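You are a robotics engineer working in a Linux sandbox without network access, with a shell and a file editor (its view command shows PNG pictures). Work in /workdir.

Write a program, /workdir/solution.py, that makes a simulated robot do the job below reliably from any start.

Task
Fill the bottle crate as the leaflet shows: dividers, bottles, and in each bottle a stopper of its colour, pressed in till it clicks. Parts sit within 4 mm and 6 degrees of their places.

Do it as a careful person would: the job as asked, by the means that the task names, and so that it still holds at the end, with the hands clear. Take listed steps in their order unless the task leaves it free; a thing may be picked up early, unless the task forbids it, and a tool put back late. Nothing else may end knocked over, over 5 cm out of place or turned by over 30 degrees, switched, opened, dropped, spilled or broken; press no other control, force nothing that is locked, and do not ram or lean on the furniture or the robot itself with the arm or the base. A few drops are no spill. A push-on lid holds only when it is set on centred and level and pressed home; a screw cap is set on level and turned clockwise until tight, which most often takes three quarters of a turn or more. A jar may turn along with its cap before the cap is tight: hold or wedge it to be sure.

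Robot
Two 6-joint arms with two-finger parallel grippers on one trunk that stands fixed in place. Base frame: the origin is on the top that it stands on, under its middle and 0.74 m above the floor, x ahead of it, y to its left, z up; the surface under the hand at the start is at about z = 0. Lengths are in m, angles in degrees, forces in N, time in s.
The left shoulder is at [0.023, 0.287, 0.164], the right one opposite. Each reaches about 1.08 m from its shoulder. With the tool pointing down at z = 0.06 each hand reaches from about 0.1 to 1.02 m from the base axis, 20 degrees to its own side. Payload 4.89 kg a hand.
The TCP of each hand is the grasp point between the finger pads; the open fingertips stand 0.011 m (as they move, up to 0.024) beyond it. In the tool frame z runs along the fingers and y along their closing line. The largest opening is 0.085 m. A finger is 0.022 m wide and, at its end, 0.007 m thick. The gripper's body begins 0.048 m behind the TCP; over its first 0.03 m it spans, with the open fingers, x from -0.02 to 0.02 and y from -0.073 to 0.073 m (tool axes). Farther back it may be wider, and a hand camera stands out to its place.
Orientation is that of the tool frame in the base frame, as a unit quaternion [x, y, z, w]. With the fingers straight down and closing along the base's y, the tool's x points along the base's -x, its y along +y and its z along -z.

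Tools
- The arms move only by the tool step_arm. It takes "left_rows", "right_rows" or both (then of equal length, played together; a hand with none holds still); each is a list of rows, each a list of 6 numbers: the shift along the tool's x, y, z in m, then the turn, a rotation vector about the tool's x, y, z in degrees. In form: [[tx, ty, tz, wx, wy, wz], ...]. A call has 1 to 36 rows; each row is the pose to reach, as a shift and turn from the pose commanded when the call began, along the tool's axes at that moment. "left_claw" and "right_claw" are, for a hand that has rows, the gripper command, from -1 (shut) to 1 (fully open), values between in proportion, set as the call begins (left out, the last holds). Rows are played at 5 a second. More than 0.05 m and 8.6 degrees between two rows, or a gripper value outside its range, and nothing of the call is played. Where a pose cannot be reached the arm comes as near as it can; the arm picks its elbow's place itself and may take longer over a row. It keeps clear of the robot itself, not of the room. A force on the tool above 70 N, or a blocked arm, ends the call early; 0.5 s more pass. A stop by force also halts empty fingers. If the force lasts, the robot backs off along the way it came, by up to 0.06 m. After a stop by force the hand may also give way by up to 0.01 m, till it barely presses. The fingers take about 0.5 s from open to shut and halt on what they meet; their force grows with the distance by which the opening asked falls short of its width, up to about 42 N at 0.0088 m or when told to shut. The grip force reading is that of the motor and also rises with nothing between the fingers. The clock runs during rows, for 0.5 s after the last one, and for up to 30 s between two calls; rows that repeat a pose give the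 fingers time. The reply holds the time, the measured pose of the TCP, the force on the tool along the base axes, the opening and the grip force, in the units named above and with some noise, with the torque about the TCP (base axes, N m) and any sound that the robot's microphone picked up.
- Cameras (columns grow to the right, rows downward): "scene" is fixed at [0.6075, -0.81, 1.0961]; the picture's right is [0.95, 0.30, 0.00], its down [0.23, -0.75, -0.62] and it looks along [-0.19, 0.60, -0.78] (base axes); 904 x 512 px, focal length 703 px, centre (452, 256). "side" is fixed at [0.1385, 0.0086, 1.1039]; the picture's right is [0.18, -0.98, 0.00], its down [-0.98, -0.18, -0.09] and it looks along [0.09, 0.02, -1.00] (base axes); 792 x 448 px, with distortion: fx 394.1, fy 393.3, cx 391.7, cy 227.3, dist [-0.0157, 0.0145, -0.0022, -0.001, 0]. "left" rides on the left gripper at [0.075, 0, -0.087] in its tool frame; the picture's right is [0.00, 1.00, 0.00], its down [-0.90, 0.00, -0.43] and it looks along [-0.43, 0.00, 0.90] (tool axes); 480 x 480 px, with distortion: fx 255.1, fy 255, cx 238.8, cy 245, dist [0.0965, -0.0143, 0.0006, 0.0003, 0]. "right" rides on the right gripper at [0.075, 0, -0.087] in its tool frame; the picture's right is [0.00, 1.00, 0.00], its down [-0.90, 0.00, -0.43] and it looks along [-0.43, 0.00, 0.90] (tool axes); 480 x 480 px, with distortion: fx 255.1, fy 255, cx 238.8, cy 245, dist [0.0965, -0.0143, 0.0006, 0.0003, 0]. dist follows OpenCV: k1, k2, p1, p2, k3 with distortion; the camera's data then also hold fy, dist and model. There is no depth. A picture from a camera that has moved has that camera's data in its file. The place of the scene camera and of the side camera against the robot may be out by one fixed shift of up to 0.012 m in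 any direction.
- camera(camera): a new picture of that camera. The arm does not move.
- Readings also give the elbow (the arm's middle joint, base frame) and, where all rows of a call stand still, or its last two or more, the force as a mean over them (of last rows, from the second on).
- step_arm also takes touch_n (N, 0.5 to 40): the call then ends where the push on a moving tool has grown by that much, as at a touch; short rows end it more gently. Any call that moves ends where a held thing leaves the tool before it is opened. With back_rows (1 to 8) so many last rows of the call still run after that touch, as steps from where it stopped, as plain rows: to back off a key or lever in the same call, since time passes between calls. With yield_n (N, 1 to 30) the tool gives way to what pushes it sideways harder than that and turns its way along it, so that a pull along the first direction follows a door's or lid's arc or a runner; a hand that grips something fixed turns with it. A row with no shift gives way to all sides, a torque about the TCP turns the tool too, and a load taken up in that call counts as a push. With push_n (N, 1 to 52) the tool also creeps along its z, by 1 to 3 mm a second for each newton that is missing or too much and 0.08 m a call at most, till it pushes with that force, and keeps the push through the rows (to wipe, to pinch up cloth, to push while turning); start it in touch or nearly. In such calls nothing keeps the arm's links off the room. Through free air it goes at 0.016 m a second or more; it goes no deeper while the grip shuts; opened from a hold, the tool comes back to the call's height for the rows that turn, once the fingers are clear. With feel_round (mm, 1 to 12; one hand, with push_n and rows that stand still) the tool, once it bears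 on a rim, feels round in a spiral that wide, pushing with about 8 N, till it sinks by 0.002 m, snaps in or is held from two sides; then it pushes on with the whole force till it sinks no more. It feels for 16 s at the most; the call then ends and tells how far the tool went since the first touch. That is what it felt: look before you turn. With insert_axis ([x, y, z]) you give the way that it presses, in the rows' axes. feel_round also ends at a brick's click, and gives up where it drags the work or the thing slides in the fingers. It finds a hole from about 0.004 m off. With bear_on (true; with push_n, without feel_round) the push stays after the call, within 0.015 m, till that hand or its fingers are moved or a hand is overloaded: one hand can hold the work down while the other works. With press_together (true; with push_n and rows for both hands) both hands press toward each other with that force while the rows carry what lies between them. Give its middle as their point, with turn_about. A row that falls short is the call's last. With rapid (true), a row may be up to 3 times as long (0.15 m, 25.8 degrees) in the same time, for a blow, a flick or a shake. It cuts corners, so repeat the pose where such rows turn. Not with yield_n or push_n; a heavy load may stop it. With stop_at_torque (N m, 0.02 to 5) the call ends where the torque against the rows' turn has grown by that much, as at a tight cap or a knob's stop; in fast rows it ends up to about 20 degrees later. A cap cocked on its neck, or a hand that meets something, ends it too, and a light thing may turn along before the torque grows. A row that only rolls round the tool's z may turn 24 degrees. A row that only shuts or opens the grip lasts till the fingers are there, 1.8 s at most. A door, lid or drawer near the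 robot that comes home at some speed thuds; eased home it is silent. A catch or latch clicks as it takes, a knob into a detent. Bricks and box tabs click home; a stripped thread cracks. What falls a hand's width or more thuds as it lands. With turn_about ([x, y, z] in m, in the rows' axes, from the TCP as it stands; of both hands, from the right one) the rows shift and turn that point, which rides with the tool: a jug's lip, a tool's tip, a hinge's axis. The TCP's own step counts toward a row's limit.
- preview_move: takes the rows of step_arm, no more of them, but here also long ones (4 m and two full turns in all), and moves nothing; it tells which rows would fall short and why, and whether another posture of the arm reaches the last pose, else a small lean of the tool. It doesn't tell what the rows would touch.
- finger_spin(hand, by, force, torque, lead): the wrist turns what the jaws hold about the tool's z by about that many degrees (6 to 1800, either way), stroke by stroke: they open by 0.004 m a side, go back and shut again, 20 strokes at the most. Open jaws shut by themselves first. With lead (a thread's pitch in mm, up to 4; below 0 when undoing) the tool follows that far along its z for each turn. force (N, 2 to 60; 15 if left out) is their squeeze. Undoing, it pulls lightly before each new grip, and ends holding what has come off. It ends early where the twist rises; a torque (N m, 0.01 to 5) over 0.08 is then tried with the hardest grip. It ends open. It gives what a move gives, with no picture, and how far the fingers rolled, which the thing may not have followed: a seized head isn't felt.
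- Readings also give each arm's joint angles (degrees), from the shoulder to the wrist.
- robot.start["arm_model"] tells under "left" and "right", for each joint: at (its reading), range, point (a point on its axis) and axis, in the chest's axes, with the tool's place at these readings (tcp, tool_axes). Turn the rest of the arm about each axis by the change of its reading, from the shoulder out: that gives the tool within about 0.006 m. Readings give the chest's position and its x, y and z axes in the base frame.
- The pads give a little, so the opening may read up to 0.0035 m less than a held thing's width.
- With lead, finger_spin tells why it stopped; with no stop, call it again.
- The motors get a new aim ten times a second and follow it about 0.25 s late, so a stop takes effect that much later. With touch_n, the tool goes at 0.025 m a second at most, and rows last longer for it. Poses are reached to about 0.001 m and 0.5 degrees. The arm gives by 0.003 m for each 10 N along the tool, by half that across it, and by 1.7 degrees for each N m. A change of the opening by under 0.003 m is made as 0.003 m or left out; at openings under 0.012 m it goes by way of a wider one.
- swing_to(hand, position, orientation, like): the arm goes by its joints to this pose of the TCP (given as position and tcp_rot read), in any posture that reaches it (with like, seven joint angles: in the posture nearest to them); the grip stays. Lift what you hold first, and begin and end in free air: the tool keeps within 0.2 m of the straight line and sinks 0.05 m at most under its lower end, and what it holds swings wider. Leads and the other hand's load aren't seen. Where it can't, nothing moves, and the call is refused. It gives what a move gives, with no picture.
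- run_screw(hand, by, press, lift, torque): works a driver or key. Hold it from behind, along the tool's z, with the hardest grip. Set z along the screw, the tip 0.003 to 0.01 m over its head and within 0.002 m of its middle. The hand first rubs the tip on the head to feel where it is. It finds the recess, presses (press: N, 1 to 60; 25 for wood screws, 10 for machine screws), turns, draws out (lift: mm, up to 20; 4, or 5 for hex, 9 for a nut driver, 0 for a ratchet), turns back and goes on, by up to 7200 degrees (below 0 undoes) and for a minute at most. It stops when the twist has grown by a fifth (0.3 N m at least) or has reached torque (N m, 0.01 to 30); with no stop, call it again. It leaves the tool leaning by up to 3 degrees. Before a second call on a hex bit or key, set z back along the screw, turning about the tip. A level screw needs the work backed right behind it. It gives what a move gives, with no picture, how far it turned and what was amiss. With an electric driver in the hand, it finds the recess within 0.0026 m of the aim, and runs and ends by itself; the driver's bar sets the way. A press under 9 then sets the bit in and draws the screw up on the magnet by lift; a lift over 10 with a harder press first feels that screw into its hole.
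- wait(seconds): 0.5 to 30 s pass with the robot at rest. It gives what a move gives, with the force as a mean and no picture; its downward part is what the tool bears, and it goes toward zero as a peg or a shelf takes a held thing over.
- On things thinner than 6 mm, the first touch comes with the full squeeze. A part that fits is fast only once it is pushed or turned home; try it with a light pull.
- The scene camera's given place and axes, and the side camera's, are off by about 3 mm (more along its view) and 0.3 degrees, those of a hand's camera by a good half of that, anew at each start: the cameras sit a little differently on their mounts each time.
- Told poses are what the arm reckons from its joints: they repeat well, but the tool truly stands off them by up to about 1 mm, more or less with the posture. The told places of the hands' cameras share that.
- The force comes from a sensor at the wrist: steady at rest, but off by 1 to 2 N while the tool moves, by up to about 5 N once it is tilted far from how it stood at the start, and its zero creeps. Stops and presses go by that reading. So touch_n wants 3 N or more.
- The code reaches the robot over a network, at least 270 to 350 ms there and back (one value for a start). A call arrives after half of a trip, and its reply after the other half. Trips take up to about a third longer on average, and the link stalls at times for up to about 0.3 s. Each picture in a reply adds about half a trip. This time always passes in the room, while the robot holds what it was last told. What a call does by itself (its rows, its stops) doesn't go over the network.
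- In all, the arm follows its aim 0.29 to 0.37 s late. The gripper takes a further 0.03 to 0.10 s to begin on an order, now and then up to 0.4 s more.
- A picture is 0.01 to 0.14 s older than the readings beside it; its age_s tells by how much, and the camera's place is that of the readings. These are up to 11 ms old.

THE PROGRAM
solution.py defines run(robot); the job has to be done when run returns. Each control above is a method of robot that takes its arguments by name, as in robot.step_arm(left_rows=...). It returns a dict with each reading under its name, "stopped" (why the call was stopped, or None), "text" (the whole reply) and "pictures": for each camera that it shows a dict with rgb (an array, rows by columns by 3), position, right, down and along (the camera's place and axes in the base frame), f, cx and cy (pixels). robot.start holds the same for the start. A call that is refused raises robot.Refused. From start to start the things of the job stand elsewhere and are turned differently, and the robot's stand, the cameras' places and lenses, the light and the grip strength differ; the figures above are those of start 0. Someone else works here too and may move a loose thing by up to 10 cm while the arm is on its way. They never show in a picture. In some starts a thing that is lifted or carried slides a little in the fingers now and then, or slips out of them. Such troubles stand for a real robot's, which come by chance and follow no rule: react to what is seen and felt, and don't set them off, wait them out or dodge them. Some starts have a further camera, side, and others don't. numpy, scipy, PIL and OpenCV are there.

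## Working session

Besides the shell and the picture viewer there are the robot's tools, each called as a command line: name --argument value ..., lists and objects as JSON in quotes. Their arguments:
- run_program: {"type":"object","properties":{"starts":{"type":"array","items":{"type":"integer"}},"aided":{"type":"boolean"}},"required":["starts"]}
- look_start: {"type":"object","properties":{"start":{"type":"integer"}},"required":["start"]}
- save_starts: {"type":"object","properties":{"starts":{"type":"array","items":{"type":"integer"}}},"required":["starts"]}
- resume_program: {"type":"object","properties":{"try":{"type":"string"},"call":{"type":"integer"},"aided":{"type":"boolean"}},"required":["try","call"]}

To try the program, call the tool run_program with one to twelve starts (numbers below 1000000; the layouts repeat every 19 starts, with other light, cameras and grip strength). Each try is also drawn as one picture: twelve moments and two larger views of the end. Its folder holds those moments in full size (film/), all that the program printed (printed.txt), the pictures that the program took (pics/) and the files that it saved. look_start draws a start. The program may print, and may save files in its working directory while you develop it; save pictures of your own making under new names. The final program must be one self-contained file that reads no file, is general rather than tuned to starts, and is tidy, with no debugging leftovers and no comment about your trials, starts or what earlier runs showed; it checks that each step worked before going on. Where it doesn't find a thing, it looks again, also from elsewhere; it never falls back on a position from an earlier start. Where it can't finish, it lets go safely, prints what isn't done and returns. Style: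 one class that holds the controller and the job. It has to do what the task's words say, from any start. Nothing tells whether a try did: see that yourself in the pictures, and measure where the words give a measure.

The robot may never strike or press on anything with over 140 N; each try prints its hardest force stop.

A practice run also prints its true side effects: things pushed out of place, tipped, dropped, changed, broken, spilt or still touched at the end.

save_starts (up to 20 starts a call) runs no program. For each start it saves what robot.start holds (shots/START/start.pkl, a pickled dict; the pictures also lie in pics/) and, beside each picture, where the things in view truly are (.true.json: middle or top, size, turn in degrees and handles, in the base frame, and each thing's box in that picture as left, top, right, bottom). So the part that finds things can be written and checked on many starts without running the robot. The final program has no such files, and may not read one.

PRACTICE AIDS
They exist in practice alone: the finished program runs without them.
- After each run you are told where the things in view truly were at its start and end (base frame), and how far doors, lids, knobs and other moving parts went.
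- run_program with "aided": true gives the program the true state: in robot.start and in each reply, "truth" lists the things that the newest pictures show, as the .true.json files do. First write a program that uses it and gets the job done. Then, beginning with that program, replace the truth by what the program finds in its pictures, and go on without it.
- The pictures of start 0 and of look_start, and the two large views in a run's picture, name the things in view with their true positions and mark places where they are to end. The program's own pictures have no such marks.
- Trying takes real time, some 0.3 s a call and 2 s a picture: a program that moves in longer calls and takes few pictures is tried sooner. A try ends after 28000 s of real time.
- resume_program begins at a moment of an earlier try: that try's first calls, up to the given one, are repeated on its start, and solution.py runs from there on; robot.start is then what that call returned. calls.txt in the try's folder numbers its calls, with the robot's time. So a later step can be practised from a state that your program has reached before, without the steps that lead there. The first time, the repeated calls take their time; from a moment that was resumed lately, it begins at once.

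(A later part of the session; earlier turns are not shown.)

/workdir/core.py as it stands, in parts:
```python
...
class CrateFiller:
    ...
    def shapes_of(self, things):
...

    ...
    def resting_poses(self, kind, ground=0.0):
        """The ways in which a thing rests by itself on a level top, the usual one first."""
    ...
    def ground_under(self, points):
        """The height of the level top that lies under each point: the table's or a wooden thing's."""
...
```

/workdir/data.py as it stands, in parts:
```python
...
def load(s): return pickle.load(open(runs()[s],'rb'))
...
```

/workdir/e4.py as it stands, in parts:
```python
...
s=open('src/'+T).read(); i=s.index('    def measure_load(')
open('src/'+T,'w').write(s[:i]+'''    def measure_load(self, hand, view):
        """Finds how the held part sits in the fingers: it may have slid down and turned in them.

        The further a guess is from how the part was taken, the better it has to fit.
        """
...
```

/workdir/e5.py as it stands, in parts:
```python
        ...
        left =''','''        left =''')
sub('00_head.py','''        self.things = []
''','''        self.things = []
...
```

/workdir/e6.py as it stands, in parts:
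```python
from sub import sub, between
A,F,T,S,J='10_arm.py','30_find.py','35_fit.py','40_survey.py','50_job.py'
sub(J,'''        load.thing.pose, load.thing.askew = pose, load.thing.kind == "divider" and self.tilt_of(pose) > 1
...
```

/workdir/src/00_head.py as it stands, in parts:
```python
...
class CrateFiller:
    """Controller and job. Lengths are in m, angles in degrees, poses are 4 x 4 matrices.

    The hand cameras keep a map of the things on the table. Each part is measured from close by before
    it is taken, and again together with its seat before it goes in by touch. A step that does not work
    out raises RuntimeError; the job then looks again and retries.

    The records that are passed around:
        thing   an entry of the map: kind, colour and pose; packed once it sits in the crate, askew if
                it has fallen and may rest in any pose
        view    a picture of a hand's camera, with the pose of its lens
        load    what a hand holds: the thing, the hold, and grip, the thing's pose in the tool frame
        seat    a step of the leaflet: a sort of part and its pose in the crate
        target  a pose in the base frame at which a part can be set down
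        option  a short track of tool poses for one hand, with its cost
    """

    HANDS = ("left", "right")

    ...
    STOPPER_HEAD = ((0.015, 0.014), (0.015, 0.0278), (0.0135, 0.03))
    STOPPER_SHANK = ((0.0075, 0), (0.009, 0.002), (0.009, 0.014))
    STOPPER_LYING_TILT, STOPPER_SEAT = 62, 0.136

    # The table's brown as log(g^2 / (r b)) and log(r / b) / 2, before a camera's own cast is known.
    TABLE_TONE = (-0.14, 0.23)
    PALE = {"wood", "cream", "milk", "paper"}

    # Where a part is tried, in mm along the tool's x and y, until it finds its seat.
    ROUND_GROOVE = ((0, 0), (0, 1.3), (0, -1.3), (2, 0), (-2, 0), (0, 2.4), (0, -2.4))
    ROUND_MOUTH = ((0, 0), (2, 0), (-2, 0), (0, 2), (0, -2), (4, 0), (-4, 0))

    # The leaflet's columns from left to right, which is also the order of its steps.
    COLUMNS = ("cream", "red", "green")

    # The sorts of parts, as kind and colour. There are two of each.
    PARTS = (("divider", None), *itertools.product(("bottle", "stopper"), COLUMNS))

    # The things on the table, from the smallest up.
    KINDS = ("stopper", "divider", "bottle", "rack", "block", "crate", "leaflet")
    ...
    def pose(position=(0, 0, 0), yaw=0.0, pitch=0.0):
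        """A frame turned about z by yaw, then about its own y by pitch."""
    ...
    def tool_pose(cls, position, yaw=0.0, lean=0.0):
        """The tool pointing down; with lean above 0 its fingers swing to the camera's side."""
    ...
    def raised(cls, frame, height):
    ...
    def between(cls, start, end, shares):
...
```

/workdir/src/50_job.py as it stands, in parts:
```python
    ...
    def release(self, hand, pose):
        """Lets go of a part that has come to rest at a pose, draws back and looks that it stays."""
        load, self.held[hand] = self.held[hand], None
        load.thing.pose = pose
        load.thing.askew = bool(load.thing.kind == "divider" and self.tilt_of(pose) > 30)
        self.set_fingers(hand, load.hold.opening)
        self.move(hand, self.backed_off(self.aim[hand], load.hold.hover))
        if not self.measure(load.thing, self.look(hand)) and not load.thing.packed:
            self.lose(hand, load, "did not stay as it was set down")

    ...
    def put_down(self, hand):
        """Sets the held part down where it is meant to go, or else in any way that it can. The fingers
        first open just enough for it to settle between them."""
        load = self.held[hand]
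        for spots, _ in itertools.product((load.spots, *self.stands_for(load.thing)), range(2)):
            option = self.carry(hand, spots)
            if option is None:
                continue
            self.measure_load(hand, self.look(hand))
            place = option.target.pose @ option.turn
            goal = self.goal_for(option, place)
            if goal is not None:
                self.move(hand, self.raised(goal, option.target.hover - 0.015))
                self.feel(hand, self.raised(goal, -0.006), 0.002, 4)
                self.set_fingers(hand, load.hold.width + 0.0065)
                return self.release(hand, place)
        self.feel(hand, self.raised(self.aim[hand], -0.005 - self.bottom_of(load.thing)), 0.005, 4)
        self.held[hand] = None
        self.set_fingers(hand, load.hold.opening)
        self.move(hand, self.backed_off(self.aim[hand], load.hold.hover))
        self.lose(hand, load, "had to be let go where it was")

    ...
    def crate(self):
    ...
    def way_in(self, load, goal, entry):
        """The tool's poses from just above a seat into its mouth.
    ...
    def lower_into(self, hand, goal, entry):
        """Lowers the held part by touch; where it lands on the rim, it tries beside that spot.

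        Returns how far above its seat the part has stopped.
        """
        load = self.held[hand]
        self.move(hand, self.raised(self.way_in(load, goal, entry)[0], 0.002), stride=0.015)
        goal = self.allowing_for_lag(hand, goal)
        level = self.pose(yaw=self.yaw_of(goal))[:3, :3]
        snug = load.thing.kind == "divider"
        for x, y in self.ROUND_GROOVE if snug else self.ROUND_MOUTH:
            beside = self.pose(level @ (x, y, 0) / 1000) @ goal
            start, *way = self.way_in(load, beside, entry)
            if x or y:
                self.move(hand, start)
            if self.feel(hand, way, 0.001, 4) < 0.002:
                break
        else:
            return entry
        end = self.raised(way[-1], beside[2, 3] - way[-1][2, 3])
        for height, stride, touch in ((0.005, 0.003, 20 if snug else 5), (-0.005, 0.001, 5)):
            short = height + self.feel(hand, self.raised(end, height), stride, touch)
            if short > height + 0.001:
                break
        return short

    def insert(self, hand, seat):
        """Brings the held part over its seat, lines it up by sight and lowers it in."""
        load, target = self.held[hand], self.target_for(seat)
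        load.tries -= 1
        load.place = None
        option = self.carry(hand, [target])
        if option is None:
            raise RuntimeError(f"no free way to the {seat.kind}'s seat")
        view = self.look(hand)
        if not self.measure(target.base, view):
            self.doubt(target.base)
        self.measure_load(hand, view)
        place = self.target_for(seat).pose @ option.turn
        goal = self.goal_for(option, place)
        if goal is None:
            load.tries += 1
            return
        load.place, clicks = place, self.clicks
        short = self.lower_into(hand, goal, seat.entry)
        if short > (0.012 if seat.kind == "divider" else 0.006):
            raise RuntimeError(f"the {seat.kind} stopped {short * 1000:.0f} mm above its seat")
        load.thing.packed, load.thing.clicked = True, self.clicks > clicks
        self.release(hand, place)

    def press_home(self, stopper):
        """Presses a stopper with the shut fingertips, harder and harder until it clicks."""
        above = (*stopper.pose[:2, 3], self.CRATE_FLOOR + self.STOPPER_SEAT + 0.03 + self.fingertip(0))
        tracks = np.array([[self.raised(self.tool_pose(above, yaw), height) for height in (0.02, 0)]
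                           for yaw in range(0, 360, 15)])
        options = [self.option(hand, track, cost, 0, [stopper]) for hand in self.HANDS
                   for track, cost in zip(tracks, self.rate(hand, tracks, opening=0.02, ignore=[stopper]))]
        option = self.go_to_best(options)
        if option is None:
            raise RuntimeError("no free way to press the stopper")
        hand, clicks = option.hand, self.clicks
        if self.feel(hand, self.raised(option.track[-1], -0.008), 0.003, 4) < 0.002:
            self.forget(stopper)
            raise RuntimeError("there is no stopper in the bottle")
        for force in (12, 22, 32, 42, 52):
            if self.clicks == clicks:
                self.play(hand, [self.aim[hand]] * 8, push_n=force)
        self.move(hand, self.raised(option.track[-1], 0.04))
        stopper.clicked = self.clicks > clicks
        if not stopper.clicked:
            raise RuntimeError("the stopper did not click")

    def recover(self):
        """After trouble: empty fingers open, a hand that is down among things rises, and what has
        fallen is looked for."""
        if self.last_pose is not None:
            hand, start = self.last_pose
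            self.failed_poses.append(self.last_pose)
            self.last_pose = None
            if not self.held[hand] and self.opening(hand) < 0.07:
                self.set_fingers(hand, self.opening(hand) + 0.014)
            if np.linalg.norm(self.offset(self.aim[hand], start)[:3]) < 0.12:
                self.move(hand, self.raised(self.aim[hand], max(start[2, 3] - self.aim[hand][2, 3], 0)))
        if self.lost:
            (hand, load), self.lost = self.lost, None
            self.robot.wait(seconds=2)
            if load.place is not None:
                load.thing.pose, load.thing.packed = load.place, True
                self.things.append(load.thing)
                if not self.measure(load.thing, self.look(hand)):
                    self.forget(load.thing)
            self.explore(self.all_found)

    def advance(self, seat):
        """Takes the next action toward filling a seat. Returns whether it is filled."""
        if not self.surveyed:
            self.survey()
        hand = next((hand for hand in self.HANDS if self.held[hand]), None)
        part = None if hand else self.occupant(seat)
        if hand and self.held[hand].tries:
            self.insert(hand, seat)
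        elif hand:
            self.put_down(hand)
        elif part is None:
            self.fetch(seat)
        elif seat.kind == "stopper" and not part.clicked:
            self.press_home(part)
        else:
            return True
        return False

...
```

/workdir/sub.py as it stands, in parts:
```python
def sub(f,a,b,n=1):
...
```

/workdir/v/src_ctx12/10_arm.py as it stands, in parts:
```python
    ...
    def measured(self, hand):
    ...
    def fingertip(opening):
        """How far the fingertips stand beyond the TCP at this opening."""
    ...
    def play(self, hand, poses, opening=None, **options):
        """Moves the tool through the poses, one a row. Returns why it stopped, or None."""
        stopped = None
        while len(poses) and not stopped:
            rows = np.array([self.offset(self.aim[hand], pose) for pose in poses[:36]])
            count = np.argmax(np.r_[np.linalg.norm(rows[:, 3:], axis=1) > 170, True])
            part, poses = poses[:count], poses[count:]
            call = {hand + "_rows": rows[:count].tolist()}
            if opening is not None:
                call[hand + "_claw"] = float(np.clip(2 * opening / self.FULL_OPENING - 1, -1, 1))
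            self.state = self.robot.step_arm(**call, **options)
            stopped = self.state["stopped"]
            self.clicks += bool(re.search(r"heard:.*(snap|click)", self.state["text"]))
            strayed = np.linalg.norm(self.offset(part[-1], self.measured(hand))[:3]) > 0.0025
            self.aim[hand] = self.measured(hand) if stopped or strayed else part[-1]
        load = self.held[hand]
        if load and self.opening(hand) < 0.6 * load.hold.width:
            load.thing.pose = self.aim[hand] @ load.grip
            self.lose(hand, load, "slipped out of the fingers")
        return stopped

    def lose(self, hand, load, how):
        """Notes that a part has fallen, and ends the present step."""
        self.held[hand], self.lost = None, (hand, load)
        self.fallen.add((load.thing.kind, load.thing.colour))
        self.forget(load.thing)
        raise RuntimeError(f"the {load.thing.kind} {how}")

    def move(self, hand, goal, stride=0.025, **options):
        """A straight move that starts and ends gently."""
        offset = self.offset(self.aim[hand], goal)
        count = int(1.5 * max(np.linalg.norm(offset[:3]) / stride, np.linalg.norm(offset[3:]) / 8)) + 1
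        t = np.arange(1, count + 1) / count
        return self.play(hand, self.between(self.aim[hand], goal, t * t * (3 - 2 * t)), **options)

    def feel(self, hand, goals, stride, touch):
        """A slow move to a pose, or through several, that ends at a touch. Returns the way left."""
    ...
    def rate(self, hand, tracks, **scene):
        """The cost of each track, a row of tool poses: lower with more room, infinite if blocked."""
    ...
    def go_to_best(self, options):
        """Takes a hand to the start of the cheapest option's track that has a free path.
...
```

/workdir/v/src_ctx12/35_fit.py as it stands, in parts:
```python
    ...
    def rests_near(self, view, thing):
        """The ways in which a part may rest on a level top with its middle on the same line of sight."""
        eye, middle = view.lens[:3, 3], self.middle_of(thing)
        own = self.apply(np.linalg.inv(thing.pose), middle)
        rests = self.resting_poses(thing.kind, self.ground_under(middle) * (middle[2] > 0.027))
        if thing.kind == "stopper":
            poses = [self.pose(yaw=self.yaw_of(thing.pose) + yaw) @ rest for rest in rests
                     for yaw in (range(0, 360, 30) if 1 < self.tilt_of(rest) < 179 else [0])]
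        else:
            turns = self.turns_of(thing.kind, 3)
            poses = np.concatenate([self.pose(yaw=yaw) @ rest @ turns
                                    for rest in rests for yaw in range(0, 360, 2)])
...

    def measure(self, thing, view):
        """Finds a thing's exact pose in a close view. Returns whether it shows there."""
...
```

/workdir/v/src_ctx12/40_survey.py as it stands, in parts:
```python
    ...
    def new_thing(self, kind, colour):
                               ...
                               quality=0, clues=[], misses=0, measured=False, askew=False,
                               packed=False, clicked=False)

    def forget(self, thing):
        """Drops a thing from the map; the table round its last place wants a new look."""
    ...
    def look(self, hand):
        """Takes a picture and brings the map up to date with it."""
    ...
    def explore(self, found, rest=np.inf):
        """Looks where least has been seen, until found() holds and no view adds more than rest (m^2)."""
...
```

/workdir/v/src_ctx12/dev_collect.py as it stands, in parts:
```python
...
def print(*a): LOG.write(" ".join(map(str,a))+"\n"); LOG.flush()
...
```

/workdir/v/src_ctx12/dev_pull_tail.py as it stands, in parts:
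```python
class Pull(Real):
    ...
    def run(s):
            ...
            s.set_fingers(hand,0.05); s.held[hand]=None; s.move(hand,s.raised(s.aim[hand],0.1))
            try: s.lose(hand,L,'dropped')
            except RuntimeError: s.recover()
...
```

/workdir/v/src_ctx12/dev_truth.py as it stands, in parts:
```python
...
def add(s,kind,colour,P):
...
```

```bash
cd /workdir && grep -n 'lose(\|\.lost' src/*.py | cut -c1-160 && python3 - <<'E'
from sub import *
# upright divider on the ground
sub('35_fit.py','''        rests = self.resting_poses(thing.kind, self.ground_under(middle) * (middle[2] > 0.027))
''','''        ground = self.ground_under(middle) * (middle[2] > 0.027)
        rests = self.resting_poses(thing.kind, ground)
        if thing.kind == "divider" and ground != self.RACK[2]:
            rests[0] = self.pose((0, 0, ground))
''')
# groove search
sub('00_head.py','''    # Where a part is tried, in mm along the tool's x and y, until it finds its seat.
    ROUND_GROOVE = ((0, 0), (0, 1.3), (0, -1.3), (2, 0), (-2, 0), (0, 2.4), (0, -2.4))
    ROUND_MOUTH = ((0, 0), (2, 0), (-2, 0), (0, 2), (0, -2), (4, 0), (-4, 0))
''','''    # Where a part is tried until it finds its seat, in mm: along the tool's x and y, and higher up.
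    ROUND_GROOVE = ((0, 0, 0), (0, 1.3, 0), (0, -1.3, 0), (0, 0, 9), (2, 0, 0), (-2, 0, 0),
                    (0, 2.4, 0), (0, -2.4, 0))
    ROUND_MOUTH = ((0, 0, 0), (2, 0, 0), (-2, 0, 0), (0, 2, 0), (0, -2, 0), (4, 0, 0), (-4, 0, 0))
''')
sub('50_job.py','''        for x, y in self.ROUND_GROOVE if snug else self.ROUND_MOUTH:
            beside = self.pose(level @ (x, y, 0) / 1000) @ goal
            start, *way = self.way_in(load, beside, entry)
            if x or y:
                self.move(hand, start)
''','''        for shift in np.array(self.ROUND_GROOVE if snug else self.ROUND_MOUTH) / 1000:
            start, *way = self.way_in(load, self.pose(level @ shift) @ goal, entry)
            way[-1] = self.raised(way[-1], -shift[2])
            if shift.any():
                self.move(hand, start)
''')
sub('50_job.py',"beside[2, 3] - way[-1][2, 3]","goal[2, 3] - way[-1][2, 3]")
# lose
sub('10_arm.py','''            self.lose(hand, load, "slipped out of the fingers")''','''            self.lose(hand, load.thing, "slipped out of the fingers", load.place)''')
between('10_arm.py','    def lose(self','    def move(self','''    def lose(self, hand, part, how, seat_pose=None):
        """Notes that a part has fallen, perhaps into its seat, and ends the present step."""
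        self.held[hand], self.lost = None, (hand, part, seat_pose)
        self.fallen.add((part.kind, part.colour))
        self.forget(part)
        raise RuntimeError(f"the {part.kind} {how}")

''')
sub('50_job.py','self.lose(hand, load, "did not stay','self.lose(hand, load.thing, "did not stay')
sub('50_job.py','self.lose(hand, load, "had to be','self.lose(hand, load.thing, "had to be')
between('50_job.py','            (hand, load), self.lost = self.lost, None','            self.explore(self.all_found)','''            (hand, part, seat_pose), self.lost = self.lost, None
            self.robot.wait(seconds=2)
            if seat_pose is not None:
                part.pose, part.packed = seat_pose, True
                self.things.append(part)
                if not self.measure(part, self.look(hand)):
                    self.forget(part)
''')
# press
sub('40_survey.py','packed=False, clicked=False)','packed=False, home=False)')
sub('50_job.py','load.thing.packed, load.thing.clicked = True, self.clicks > clicks','load.thing.packed, load.thing.home = True, seat.kind == "stopper" and self.clicks > clicks')
sub('50_job.py','elif seat.kind == "stopper" and not part.clicked:','elif seat.kind != "bottle" and not part.home:')
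between('50_job.py','    def press_home(self','    def recover(self','''    def press_home(self, part):
        """Presses a packed part with the shut fingertips: a divider lightly, to be sure that it is
        flush, and a stopper harder and harder until it clicks."""
        def is_home():
            return self.clicks > clicks if stopper else self.measured(hand)[2, 3] < above[2] + 0.003

        stopper, ignore = part.kind == "stopper", [part, self.crate()]
        above = (*part.pose[:2, 3], self.shapes_of([part])[0][:, 2].max() + self.fingertip(0))
        tracks = np.array([[self.raised(self.tool_pose(above, yaw), height) for height in (0.05, 0.025, 0)]
                           for yaw in range(0, 360, 15)])
        options = [self.option(hand, track, cost, 0, ignore) for hand in self.HANDS
                   for track, cost in zip(tracks, self.rate(hand, tracks, opening=0.02, ignore=ignore))]
        option = self.go_to_best(options)
        if option is None:
            raise RuntimeError(f"no free way to press the {part.kind}")
        hand, clicks = option.hand, self.clicks
        if self.feel(hand, self.raised(option.track[-1], -0.008), 0.003, 4) < 0.002:
            self.lose(hand, part, "is not in its seat")
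        for force in (12, 22, 32, 42, 52) if stopper else (12,):
            if not is_home():
                self.play(hand, [self.aim[hand]] * 8, push_n=force)
        part.home = is_home()
        self.move(hand, option.track[0])
        if stopper and not part.home:
            raise RuntimeError("the stopper did not click")
        if not part.home:
            self.lose(hand, part, "sticks out of its seat")

''')
sub('00_head.py','''        thing   an entry of the map: kind, colour and pose; packed once it sits in the crate, askew if
                it has fallen and may rest in any pose
''','''        thing   an entry of the map: kind, colour and pose; packed once it sits in the crate, home once
                it has been pressed in, askew if it has fallen and may rest in any pose
''')
sub('dev_pull_tail.py',"s.lose(hand,L,'dropped')","s.lose(hand,L.thing,'dropped')")
E
cat > src/dev_stuck_tail.py <<'E'
class Stuck(Real):
    """the first insertion of each divider leaves it tilted, one end on the rim"""
    def seats(s): return super().seats()[:2]
    def complete(s,seat): s.armed=True; return super().complete(seat)
    def lower_into(s,hand,goal,entry):
        if not s.armed: return super().lower_into(hand,goal,entry)
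        s.armed=False; L=s.held[hand]; side=np.sign(np.linalg.inv(L.grip)[0,3])
        corner=L.grip@s.pose((side*s.DIVIDER[0]/2,0,0.005))
        P=lambda h,p,t: s.raised(goal,entry+h)@corner@s.pose((side*p,0,0),0,side*t)@np.linalg.inv(corner)
        s.move(hand,P(.008,-.004,6)); s.feel(hand,[P(-.004,-.003,6),P(-.02,-.008,16),P(-.035,-.014,22)],.002,8); print('STUCK'); return 0
CLS=Stuck
E
grep -n 'lose(' src/dev*.py | cut -c1-140; ./mk real stuck; awk 'length>110' src/[0-9]*.py
```

```text
src/00_head.py:96:        self.lost = None
src/10_arm.py:316:            self.lose(hand, load, "slipped out of the fingers")
src/10_arm.py:319:    def lose(self, hand, load, how):
src/10_arm.py:321:        self.held[hand], self.lost = None, (hand, load)
src/50_job.py:177:            self.lose(hand, load, "did not stay as it was set down")
src/50_job.py:258:        self.lose(hand, load, "had to be let go where it was")
src/50_job.py:505:        if self.lost:
src/50_job.py:506:            (hand, load), self.lost = self.lost, None
src/dev_pull_tail.py:12:            try: s.lose(hand,L,'dropped')
src/dev_pull_tail.py:12:            try: s.lose(hand,L.thing,'dropped')
```

run_program --starts '[78,79,80]' --aided true

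```text
start 78: the program ran to its end; ended at 1473 s after 682 calls; force stops 0; side effects: none; picture: runs/044_start78/film.png
truly, at the start (base frame, m): slotted divider middle [0.532, -0.09, 0.044], turned -2.0 degrees; slotted divider middle [0.531, -0.146, 0.044], turned -2.0 degrees; cream liqueur bottle middle [0.201, 0.105, 0.075], turned 86.0 degrees; cream liqueur bottle middle [0.423, 0.243, 0.075], turned -111.0 degrees; red liqueur bottle middle [0.209, 0.356, 0.075], turned -27.0 degrees; red liqueur bottle middle [0.445, 0.53, 0.075], turned 70.0 degrees; green liqueur bottle middle [0.176, 0.22, 0.075], turned 125.0 degrees; green liqueur bottle middle [0.469, 0.358, 0.075], turned -144.0 degrees; cream stopper middle [0.199, 0.011, 0.015], turned 6.0 degrees; cream stopper middle [0.095, -0.129, 0.015], turned 172.0 degrees; red stopper middle [0.614, -0.216, 0.015], turned -141.0 degrees; red stopper middle [0.483, -0.036, 0.015], turned -89.0 degrees; green stopper middle [0.43, -0.25, 0.013], turned 106.0 degrees; green stopper middle [0.266, -0.065, 0.015], turned 41.0 degrees; leaflet middle [0.674, 0.21, 0.133], turned -90.0 degrees; divider rack middle [0.531, -0.118, 0.013], turned -2.0 degrees
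truly, at the end (base frame, m): slotted divider middle [0.36, 0.06, 0.04], turned 0.0 degrees; slotted divider middle [0.36, 0.122, 0.04], turned 0.0 degrees; cream liqueur bottle middle [0.201, 0.105, 0.075], turned 86.0 degrees; cream liqueur bottle middle [0.423, 0.243, 0.075], turned -111.0 degrees; red liqueur bottle middle [0.209, 0.356, 0.075], turned -27.0 degrees; red liqueur bottle middle [0.445, 0.53, 0.075], turned 70.0 degrees; green liqueur bottle middle [0.176, 0.22, 0.075], turned 125.0 degrees; green liqueur bottle middle [0.469, 0.358, 0.075], turned -144.0 degrees; cream stopper middle [0.199, 0.011, 0.015], turned 6.0 degrees; cream stopper middle [0.095, -0.129, 0.015], turned 172.0 degrees; red stopper middle [0.614, -0.216, 0.015], turned -141.0 degrees; red stopper middle [0.483, -0.036, 0.015], turned -89.0 degrees; green stopper middle [0.43, -0.25, 0.013], turned 106.0 degrees; green stopper middle [0.266, -0.065, 0.015], turned 41.0 degrees; leaflet middle [0.674, 0.21, 0.133], turned -90.0 degrees; bottle crate middle [0.36, 0.091, 0.035], turned -90.0 degrees

start 79: the program ran to its end; ended at 726 s after 350 calls; force stops 0; side effects: none; picture: runs/044_start79/film.png
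truly, at the start (base frame, m): slotted divider middle [0.415, -0.205, 0.044], turned 9.0 degrees; slotted divider middle [0.424, -0.261, 0.044], turned 9.0 degrees; cream liqueur bottle middle [0.332, 0.193, 0.075], turned 10.0 degrees; cream liqueur bottle middle [0.398, 0.319, 0.075], turned 125.0 degrees; red liqueur bottle middle [0.188, -0.002, 0.075], turned -19.0 degrees; red liqueur bottle middle [0.5, 0.101, 0.075], turned 72.0 degrees; green liqueur bottle middle [0.218, 0.11, 0.075], turned 38.0 degrees; green liqueur bottle middle [0.207, 0.3, 0.075], turned -61.0 degrees; cream stopper middle [0.337, -0.333, 0.015], turned 99.0 degrees; cream stopper middle [0.385, -0.478, 0.015], turned -125.0 degrees; red stopper middle [0.342, -0.184, 0.015], turned -169.0 degrees; red stopper middle [0.155, -0.069, 0.015], turned 5.0 degrees; green stopper middle [0.2, -0.388, 0.015], turned -123.0 degrees; green stopper middle [0.483, -0.109, 0.015], turned -160.0 degrees; bottle crate middle [0.36, -0.01, 0.035], turned -90.0 degrees; leaflet middle [0.648, 0.144, 0.133], turned -91.0 degrees
truly, at the end (base frame, m): slotted divider middle [0.359, 0.019, 0.04], turned 0.0 degrees; slotted divider middle [0.36, -0.044, 0.04], turned 0.0 degrees; cream liqueur bottle middle [0.332, 0.193, 0.075], turned 10.0 degrees; cream liqueur bottle middle [0.398, 0.319, 0.075], turned 125.0 degrees; red liqueur bottle middle [0.188, -0.002, 0.075], turned -19.0 degrees; red liqueur bottle middle [0.5, 0.101, 0.075], turned 72.0 degrees; green liqueur bottle middle [0.218, 0.11, 0.075], turned 38.0 degrees; green liqueur bottle middle [0.207, 0.3, 0.075], turned -61.0 degrees; cream stopper middle [0.337, -0.333, 0.015], turned 99.0 degrees; cream stopper middle [0.385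, -0.478, 0.015], turned -125.0 degrees; red stopper middle [0.342, -0.184, 0.015], turned -169.0 degrees; red stopper middle [0.155, -0.069, 0.015], turned 5.0 degrees; green stopper middle [0.2, -0.388, 0.015], turned -123.0 degrees; green stopper middle [0.483, -0.109, 0.015], turned -160.0 degrees; bottle crate middle [0.359, -0.012, 0.035], turned -90.0 degrees; divider rack middle [0.42, -0.234, 0.013], turned 9.0 degrees

start 80: the program ran to its end; ended at 1506 s after 712 calls; force stops 0; side effects: none; picture: runs/044_start80/film.png
truly, at the start (base frame, m): slotted divider middle [0.528, -0.208, 0.044], turned -31.0 degrees; slotted divider middle [0.499, -0.256, 0.044], turned -31.0 degrees; cream liqueur bottle middle [0.269, 0.092, 0.075], turned 120.0 degrees; cream liqueur bottle middle [0.259, 0.324, 0.075], turned -70.0 degrees; red liqueur bottle middle [0.192, 0.194, 0.075], turned -164.0 degrees; red liqueur bottle middle [0.438, 0.023, 0.075], turned 69.0 degrees; green liqueur bottle middle [0.167, 0.062, 0.075], turned -145.0 degrees; green liqueur bottle middle [0.389, 0.149, 0.075], turned -64.0 degrees; cream stopper middle [0.016, -0.124, 0.015], turned -173.0 degrees; cream stopper middle [0.476, -0.05, 0.015], turned -23.0 degrees; red stopper middle [0.123, -0.059, 0.015], turned 2.0 degrees; red stopper middle [0.405, -0.375, 0.015], turned 117.0 degrees; green stopper middle [0.374, -0.238, 0.015], turned -119.0 degrees; green stopper middle [0.149, -0.325, 0.015], turned -97.0 degrees; leaflet middle [0.619, 0.125, 0.133], turned -89.0 degrees; divider rack middle [0.514, -0.232, 0.013], turned -31.0 degrees
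truly, at the end (base frame, m): slotted divider middle [0.456, -0.241, 0.076], turned -35.0 degrees; slotted divider middle [0.402, -0.286, 0.057], turned 145.0 degrees; cream liqueur bottle middle [0.269, 0.092, 0.075], turned 120.0 degrees; cream liqueur bottle middle [0.259, 0.324, 0.075], turned -70.0 degrees; red liqueur bottle middle [0.192, 0.194, 0.075], turned -164.0 degrees; red liqueur bottle middle [0.442, 0.022, 0.075], turned 71.0 degrees; green liqueur bottle middle [0.167, 0.062, 0.075], turned -145.0 degrees; green liqueur bottle middle [0.389, 0.149, 0.075], turned -64.0 degrees; cream stopper middle [0.016, -0.124, 0.015], turned -173.0 degrees; cream stopper middle [0.476, -0.05, 0.015], turned -23.0 degrees; red stopper middle [0.123, -0.059, 0.015], turned 2.0 degrees; red stopper middle [0.41, -0.39, 0.015], turned 94.0 degrees; green stopper middle [0.358, -0.353, 0.015], turned 130.0 degrees; green stopper middle [0.149, -0.325, 0.015], turned -97.0 degrees
```

```bash
cd /workdir; for s in 78 79 80; do ./story runs/044_start$s "" 1200; done; grep -v -E 'picture|askew|new |gone ' runs/044_start80/log.txt | awk '/STUCK/{f=1} f' | grep -v "_claw': 1.0" | cut -c1-185 | sed 's/stopped in row/ST/; s/TOUCH.*//; s/ T \[[^]]*\]//' | head -70
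```

```text
divider None:  Pld0 ins press !divider sticks out of its seat. Pld27 ins press => True
divider None:  !no divider can be reached. Prd56 DRAG Prd3 Prd0 ins press !divider sticks out of its seat. !no divider can be seen. !no divider can be seen. !no divider can be seen. !no divider can be seen. !no divider can be seen. !no divider can be seen. Prd27 ins press => True
END t 1472.7 cpu 225
divider None:  Prd0 ins press !divider sticks out of its seat. Pld26 ins press => True
divider None:  Pld0 ins press !divider sticks out of its seat. !no divider can be seen. !no divider can be seen. Pld24 ins press => True
END t 725.4 cpu 108
divider None:  Prd0 ins press !divider sticks out of its seat. Pld1 ins !divider stopped 62 mm above. ins !crate does not show. ins !crate does not show. put !divider did not stay as it was set down. Prd49 put !divider did not stay as it was set down. Pld16 !fingers met something. DRAG !no divider can be seen. !no divider can be seen. !no divider can be seen. Prd11 put !divider did not stay as it was set down. !no divider can be seen. !no divider can be seen. => False
Not done: divider, divider.
END t 1505.9 cpu 288
STUCK
    #37 t70.3 r n3 {'right_claw': -0.48} [0.2731, -0.0283, 0.1107] e [-0.1, 0.1, 0.4, -0.2, 0.1, 0.3] F [0.5, -0.7, -0.3] w 0.022 
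    #38 t72.4 r n5 {} [0.2468, -0.0282, 0.1757] e [0.1, 0.1, 0.3, -0.2, 0.1, 0.3] F [0.4, -0.3, -0.7] w 0.022 
  measure divider#37 True share 0.80 moved [-0.4, 0.1, 0.0] err [-4.4, -0.4, -36.0] tilt 0.0/27 dyaw -0.2
  press
    #41 t76.0 r n6 {'right_claw': -1.0} [0.3099, -0.0286, 0.1457] e [-0.3, -0.2, 0.1, -0.1, -0.1, -0.1] F [-0.2, 0.3, 0.1] w 0.0 
    #42 t77.9 r n20 {'touch_n': 4} [0.31, -0.0284, 0.1397] e [-0.4, 0.0, -51.9, -0.1, -0.2, -0.1] F [0.3, 0.0, 0.7] w 0.0 ST 4 (right) 
    #43 t80.7 r n8 {'push_n': 12} [0.31, -0.0283, 0.1395] e [0.0, 0.1, 0.2, 0.1, -0.2, 0.1] F [-2.3, -1.8, 10.6] w 0.0 
    #44 t82.0 r n1 {} [0.3094, -0.0277, 0.1405] e [0.4, 0.6, 5.3, 0.2, 0.1, 0.1] F [-0.1, -0.1, 0.1] w 0.0 
Trying again: the divider sticks out of its seat.
    #45 t83.9 r n3 {'right_claw': -0.67} [0.3096, -0.0278, 0.1407] e [-0.2, -0.0, -0.2, 0.0, 0.1, -0.0] F [0.4, -0.1, -0.6] w 0.014 
    #46 t85.1 r n1 {} [0.3095, -0.0278, 0.1458] e [-0.1, -0.1, -0.0, 0.0, 0.0, 0.0] F [0.6, 0.3, -0.2] w 0.014 
    #93 t174.1 l n8 {} [0.4265, 0.3797, 0.5453] e [0.3, -0.4, 0.1, 0.1, -0.1, -0.1] F [0.6, 0.5, 0.5] w 0.0853 
    #99 t192.8 r n33 {} [-0.0293, -0.2413, 0.6614] e [-1.8, 0.4, -0.5, -0.0, 0.0, 0.0] F [0.3, 0.2, 0.1] w 0.0848 
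    #101 t198.4 l n21 {'left_claw': -0.48} [0.4791, -0.2412, 0.1391] e [1.2, -0.8, 0.3, 0.1, 0.2, 0.1] F [0.7, 0.0, 0.7] w 0.0225 
  pick left divider [0.499, -0.254] lean 1 cost 1.11
  measure divider#242 True share 0.91 moved [-2.7, 0.8, 5.6] err [0.9, 0.1, 0.0] tilt 0.0/0 dyaw -0.6
    #103 t202.6 l n1 {} [0.4776, -0.2427, 0.1265] e [0.9, -0.4, 0.5, 0.2, -0.1, 0.2] F [-0.1, -0.5, 0.5] w 0.0225 
    #104 t205.7 l n10 {'touch_n': 5} [0.4782, -0.243, 0.0774] e [1.2, -0.7, 0.6, 0.2, -0.1, 0.2] F [-0.6, 0.1, 0.3] w 0.0225 
    #105 t207.5 l n3 {'left_claw': -1.0} [0.4782, -0.2429, 0.0774] e [1.2, -0.6, 0.6, 0.1, -0.0, 0.2] F [-0.1, -0.3, 0.6] w 0.006 
    #106 t209.4 l n4 {} [0.4786, -0.243, 0.1112] e [0.8, -0.5, 0.8, 0.2, -0.1, 0.2] F [-0.2, -0.6, -0.7] w 0.006 
  insert
    #108 t214.0 l n16 {} [0.2961, -0.043, 0.1659] e [1.0, 0.4, 0.1, 0.0, 0.3, 0.2] F [0.1, -0.7, -0.5] w 0.006 
  measure crate#9 True share 0.92 moved [0.7, -1.6, 0.0] err [0.8, -1.0, 0.0] tilt 0.0/0 dyaw 0.1
  measure_load divider [0.87, 0.88, 0.88, 0.72] change [-1.1, 0.4, -0.1, 0.2, 0.4, -0.2] err [1.0, -1.1, -0.1] tilt 0.2/0 dyaw 0.4
    #110 t218.7 l n3 {} [0.2794, -0.03, 0.1478] e [1.1, 0.0, -0.1, 0.2, -0.2, 0.0] F [1.0, -1.9, -0.4] w 0.006 
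    #111 t222.2 l n36 {'touch_n': 4} [0.2808, -0.03, 0.1386] e [4.7, 0.1, -12.5, 0.2, -5.7, -0.1] F [0.1, -0.4, 0.6] w 0.006 ST 13 (left) 
    #112 t223.4 l n1 {} [0.2812, -0.029, 0.1461] e [0.4, -0.2, -0.3, -0.1, -0.4, 0.0] F [-0.5, -0.9, -0.7] w 0.006 
    #113 t226.6 l n34 {'touch_n': 4} [0.2821, -0.0293, 0.138] e [3.5, -0.5, -12.8, -0.2, -6.5, 0.0] F [1.1, -0.7, 0.6] w 0.006 ST 11 (left) 
    #114 t227.9 l n1 {} [0.2805, -0.0308, 0.1462] e [1.1, 0.6, -0.5, 0.1, 0.1, 0.0] F [-0.3, -0.1, -0.5] w 0.006 
    #115 t230.8 l n34 {'touch_n': 4} [0.2803, -0.0306, 0.1388] e [5.3, 0.9, -13.6, 0.1, -5.8, 0.0] F [-0.1, -0.1, 1.1] w 0.006 ST 10 (left) 
    #116 t232.1 l n1 {} [0.282, -0.0302, 0.1549] e [-0.4, -0.1, -0.0, 0.1, 0.1, 0.0] F [0.1, -0.2, -0.6] w 0.006 
    #117 t240.1 l n36 {'touch_n': 4} [0.2863, -0.0306, 0.1359] e [-0.9, -0.5, -3.2, -0.1, -0.2, 0.0] F [0.2, -0.3, 1.0] w 0.006 ST 36 (left) 
    #118 t241.6 l n2 {} [0.2832, -0.0296, 0.1458] e [0.4, 0.5, -0.0, -0.1, 0.4, 0.0] F [0.5, 0.1, -0.8] w 0.006 
    #119 t247.5 l n34 {'touch_n': 4} [0.2852, -0.0302, 0.1341] e [2.4, -0.1, -8.9, 0.2, -1.6, 0.0] F [0.0, -0.8, 0.9] w 0.006 ST 25 (left) 
    #120 t248.8 l n1 {} [0.2786, -0.0293, 0.1444] e [1.1, 0.8, 1.3, -0.1, 0.8, -0.1] F [0.2, 0.2, -0.4] w 0.006 
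    #121 t251.7 l n34 {'touch_n': 4} [0.2793, -0.0298, 0.1378] e [4.3, 0.4, -12.6, 0.0, -5.4, -0.1] F [1.0, 0.0, -0.3] w 0.006 ST 10 (left) 
    #122 t252.9 l n1 {} [0.281, -0.0279, 0.1458] e [0.6, -0.2, -0.0, -0.1, 0.1, -0.1] F [-0.3, -1.8, -1.0] w 0.006 
    #123 t258.8 l n34 {'touch_n': 4} [0.2827, -0.028, 0.1331] e [2.8, -0.3, -7.9, -0.1, -2.3, -0.1] F [-0.4, 0.7, 0.4] w 0.006 ST 25 (left) 
    #124 t260.2 l n1 {} [0.2817, -0.0324, 0.1453] e [-0.0, 0.1, 0.5, -0.3, 0.9, -0.1] F [0.2, 0.5, -0.7] w 0.006 
    #125 t265.7 l n34 {'touch_n': 4} [0.2823, -0.0327, 0.1332] e [3.3, -0.2, -8.0, -0.2, -2.3, -0.1] F [-0.5, 0.1, 0.6] w 0.006 ST 23 (left) 
Trying again: the divider stopped 62 mm above its seat.
    #126 t267.1 l n2 {} [0.2819, -0.0316, 0.1652] e [0.4, 1.1, 0.8, 0.3, 0.7, -0.0] F [-0.1, -0.1, -0.5] w 0.006 
  insert
    #128 t273.1 l n23 {} [0.3198, -0.0155, 0.1657] e [-0.5, -1.5, 0.5, 0.4, -0.8, 0.5] F [-3.5, 2.2, 4.5] w 0.006 
    #129 t274.8 l n3 {} [0.3237, -0.0137, 0.1647] e [-0.5, -1.4, 1.5, -0.0, -0.9, 0.4] F [-0.6, 2.1, 0.4] w 0.006 
  measure crate#9 False share 0.33 moved [0.0, 0.0, 0.0] err [-25.2, -11.0, 0.0] tilt 0.0/0 dyaw 7.1
Trying again: the crate does not show where it should be.
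    #131 t281.8 l n1 {} [0.3237, -0.0139, 0.1647] e [-0.5, -1.2, 1.5, -0.1, -0.8, 0.2] F [-0.2, 1.7, 0.2] w 0.006 
  insert
  measure crate#9 False share 0.33 moved [0.0, 0.0, 0.0] err [-25.2, -10.0, 0.0] tilt 0.0/0 dyaw 7.1
Trying again: the crate does not show where it should be.
    #134 t289.1 l n1 {} [0.3237, -0.0139, 0.1647] e [-0.5, -1.2, 1.5, -0.1, -0.8, 0.2] F [-0.1, 1.8, 0.1] w 0.006 
  put_down
    #140 t301.7 r n7 {} [0.4044, -0.2885, 0.546] e [-0.3, -2.5, -0.6, -0.1, 0.1, 0.3] F [0.2, 0.4, -0.5] w 0.0848 
    #142 t305.9 l n13 {} [0.518, -0.2503, 0.1327] e [-1.1, 0.6, -0.5, -0.5, -0.9, 0.8] F [-0.5, 4.2, 6.2] w 0.006 
  measure_load divider [0.88, 0.95, 0.93, 0.78] change [-1.8, 0.2, -1.2, 0.3, 1.7, -0.1] err [1.3, 0.2, -3.0] tilt 2.5/3 dyaw 0.5
    #144 t309.0 l n2 {} [0.5203, -0.269, 0.1203] e [-1.1, 0.5, -1.2, -0.3, -0.9, 1.0] F [2.0, 4.9, 7.5] w 0.0065 
    #145 t310.7 l n23 {'touch_n': 4} [0.5212, -0.269, 0.1186] e [1.2, 0.5, -44.4, -0.6, -0.0, 1.0] F [1.6, 1.8, -0.2] w 0.006 ST 4 (left) 
    #146 t312.5 l n3 {'left_claw': -0.71} [0.5198, -0.2701, 0.1182] e [-0.6, 1.7, 0.4, 0.0, -0.4, -0.7] F [-0.3, 0.0, 0.0] w 0.0127 
    #147 t314.4 l n3 {'left_claw': -0.48} [0.5198, -0.2701, 0.1182] e [-0.6, 1.7, 0.4, 0.0, -0.4, -0.7] F [-0.1, 0.1, 0.2] w 0.022 
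    #148 t316.5 l n5 {} [0.5186, -0.2674, 0.1889] e [-0.5, 1.3, -0.4, 0.0, -0.4, -0.7] F [0.4, -0.4, 0.1] w 0.022 
  measure divider#242 False share -1.00 moved [0.0, 0.0, 0.0] notruth
Trying again: the divider did not stay as it was set down.
    #150 t321.5 l n3 {'left_claw': -0.15} [0.5185, -0.2675, 0.1888] e [-0.5, 1.5, -0.3, 0.0, -0.4, -0.7] F [0.4, -0.4, 0.0] w 0.036 
    #151 t322.7 l n1 {} [0.5185, -0.2675, 0.1888] e [-0.5, 1.5, -0.3, 0.0, -0.4, -0.7] F [0.2, -0.5, 0.0] w 0.036 
    #153 t332.2 l n21 {} [0.3518, -0.0677, 0.5306] e [-0.8, 4.8, -2.1, 0.1, -0.1, -0.7] F [0.3, -0.3, -0.5] w 0.036 
    #159 t342.3 l n7 {} [0.2088, 0.082, 0.5454] e [0.2, -0.1, 0.0, -0.0, -0.1, 0.1] F [0.1, -0.3, 0.4] w 0.036 
    #165 t355.2 l n7 {} [0.1239, 0.2278, 0.6622] e [0.4, 0.8, -1.3, 0.3, -0.1, -0.0] F [0.1, -0.1, -0.3] w 0.036 
    #209 t442.8 r n16 {'right_claw': 0.88} [0.5129, -0.3545, 0.0876] e [-0.1, 0.1, 0.4, 0.0, 0.0, 0.1] F [0.7, 0.7, 1.0] w 0.08 
```

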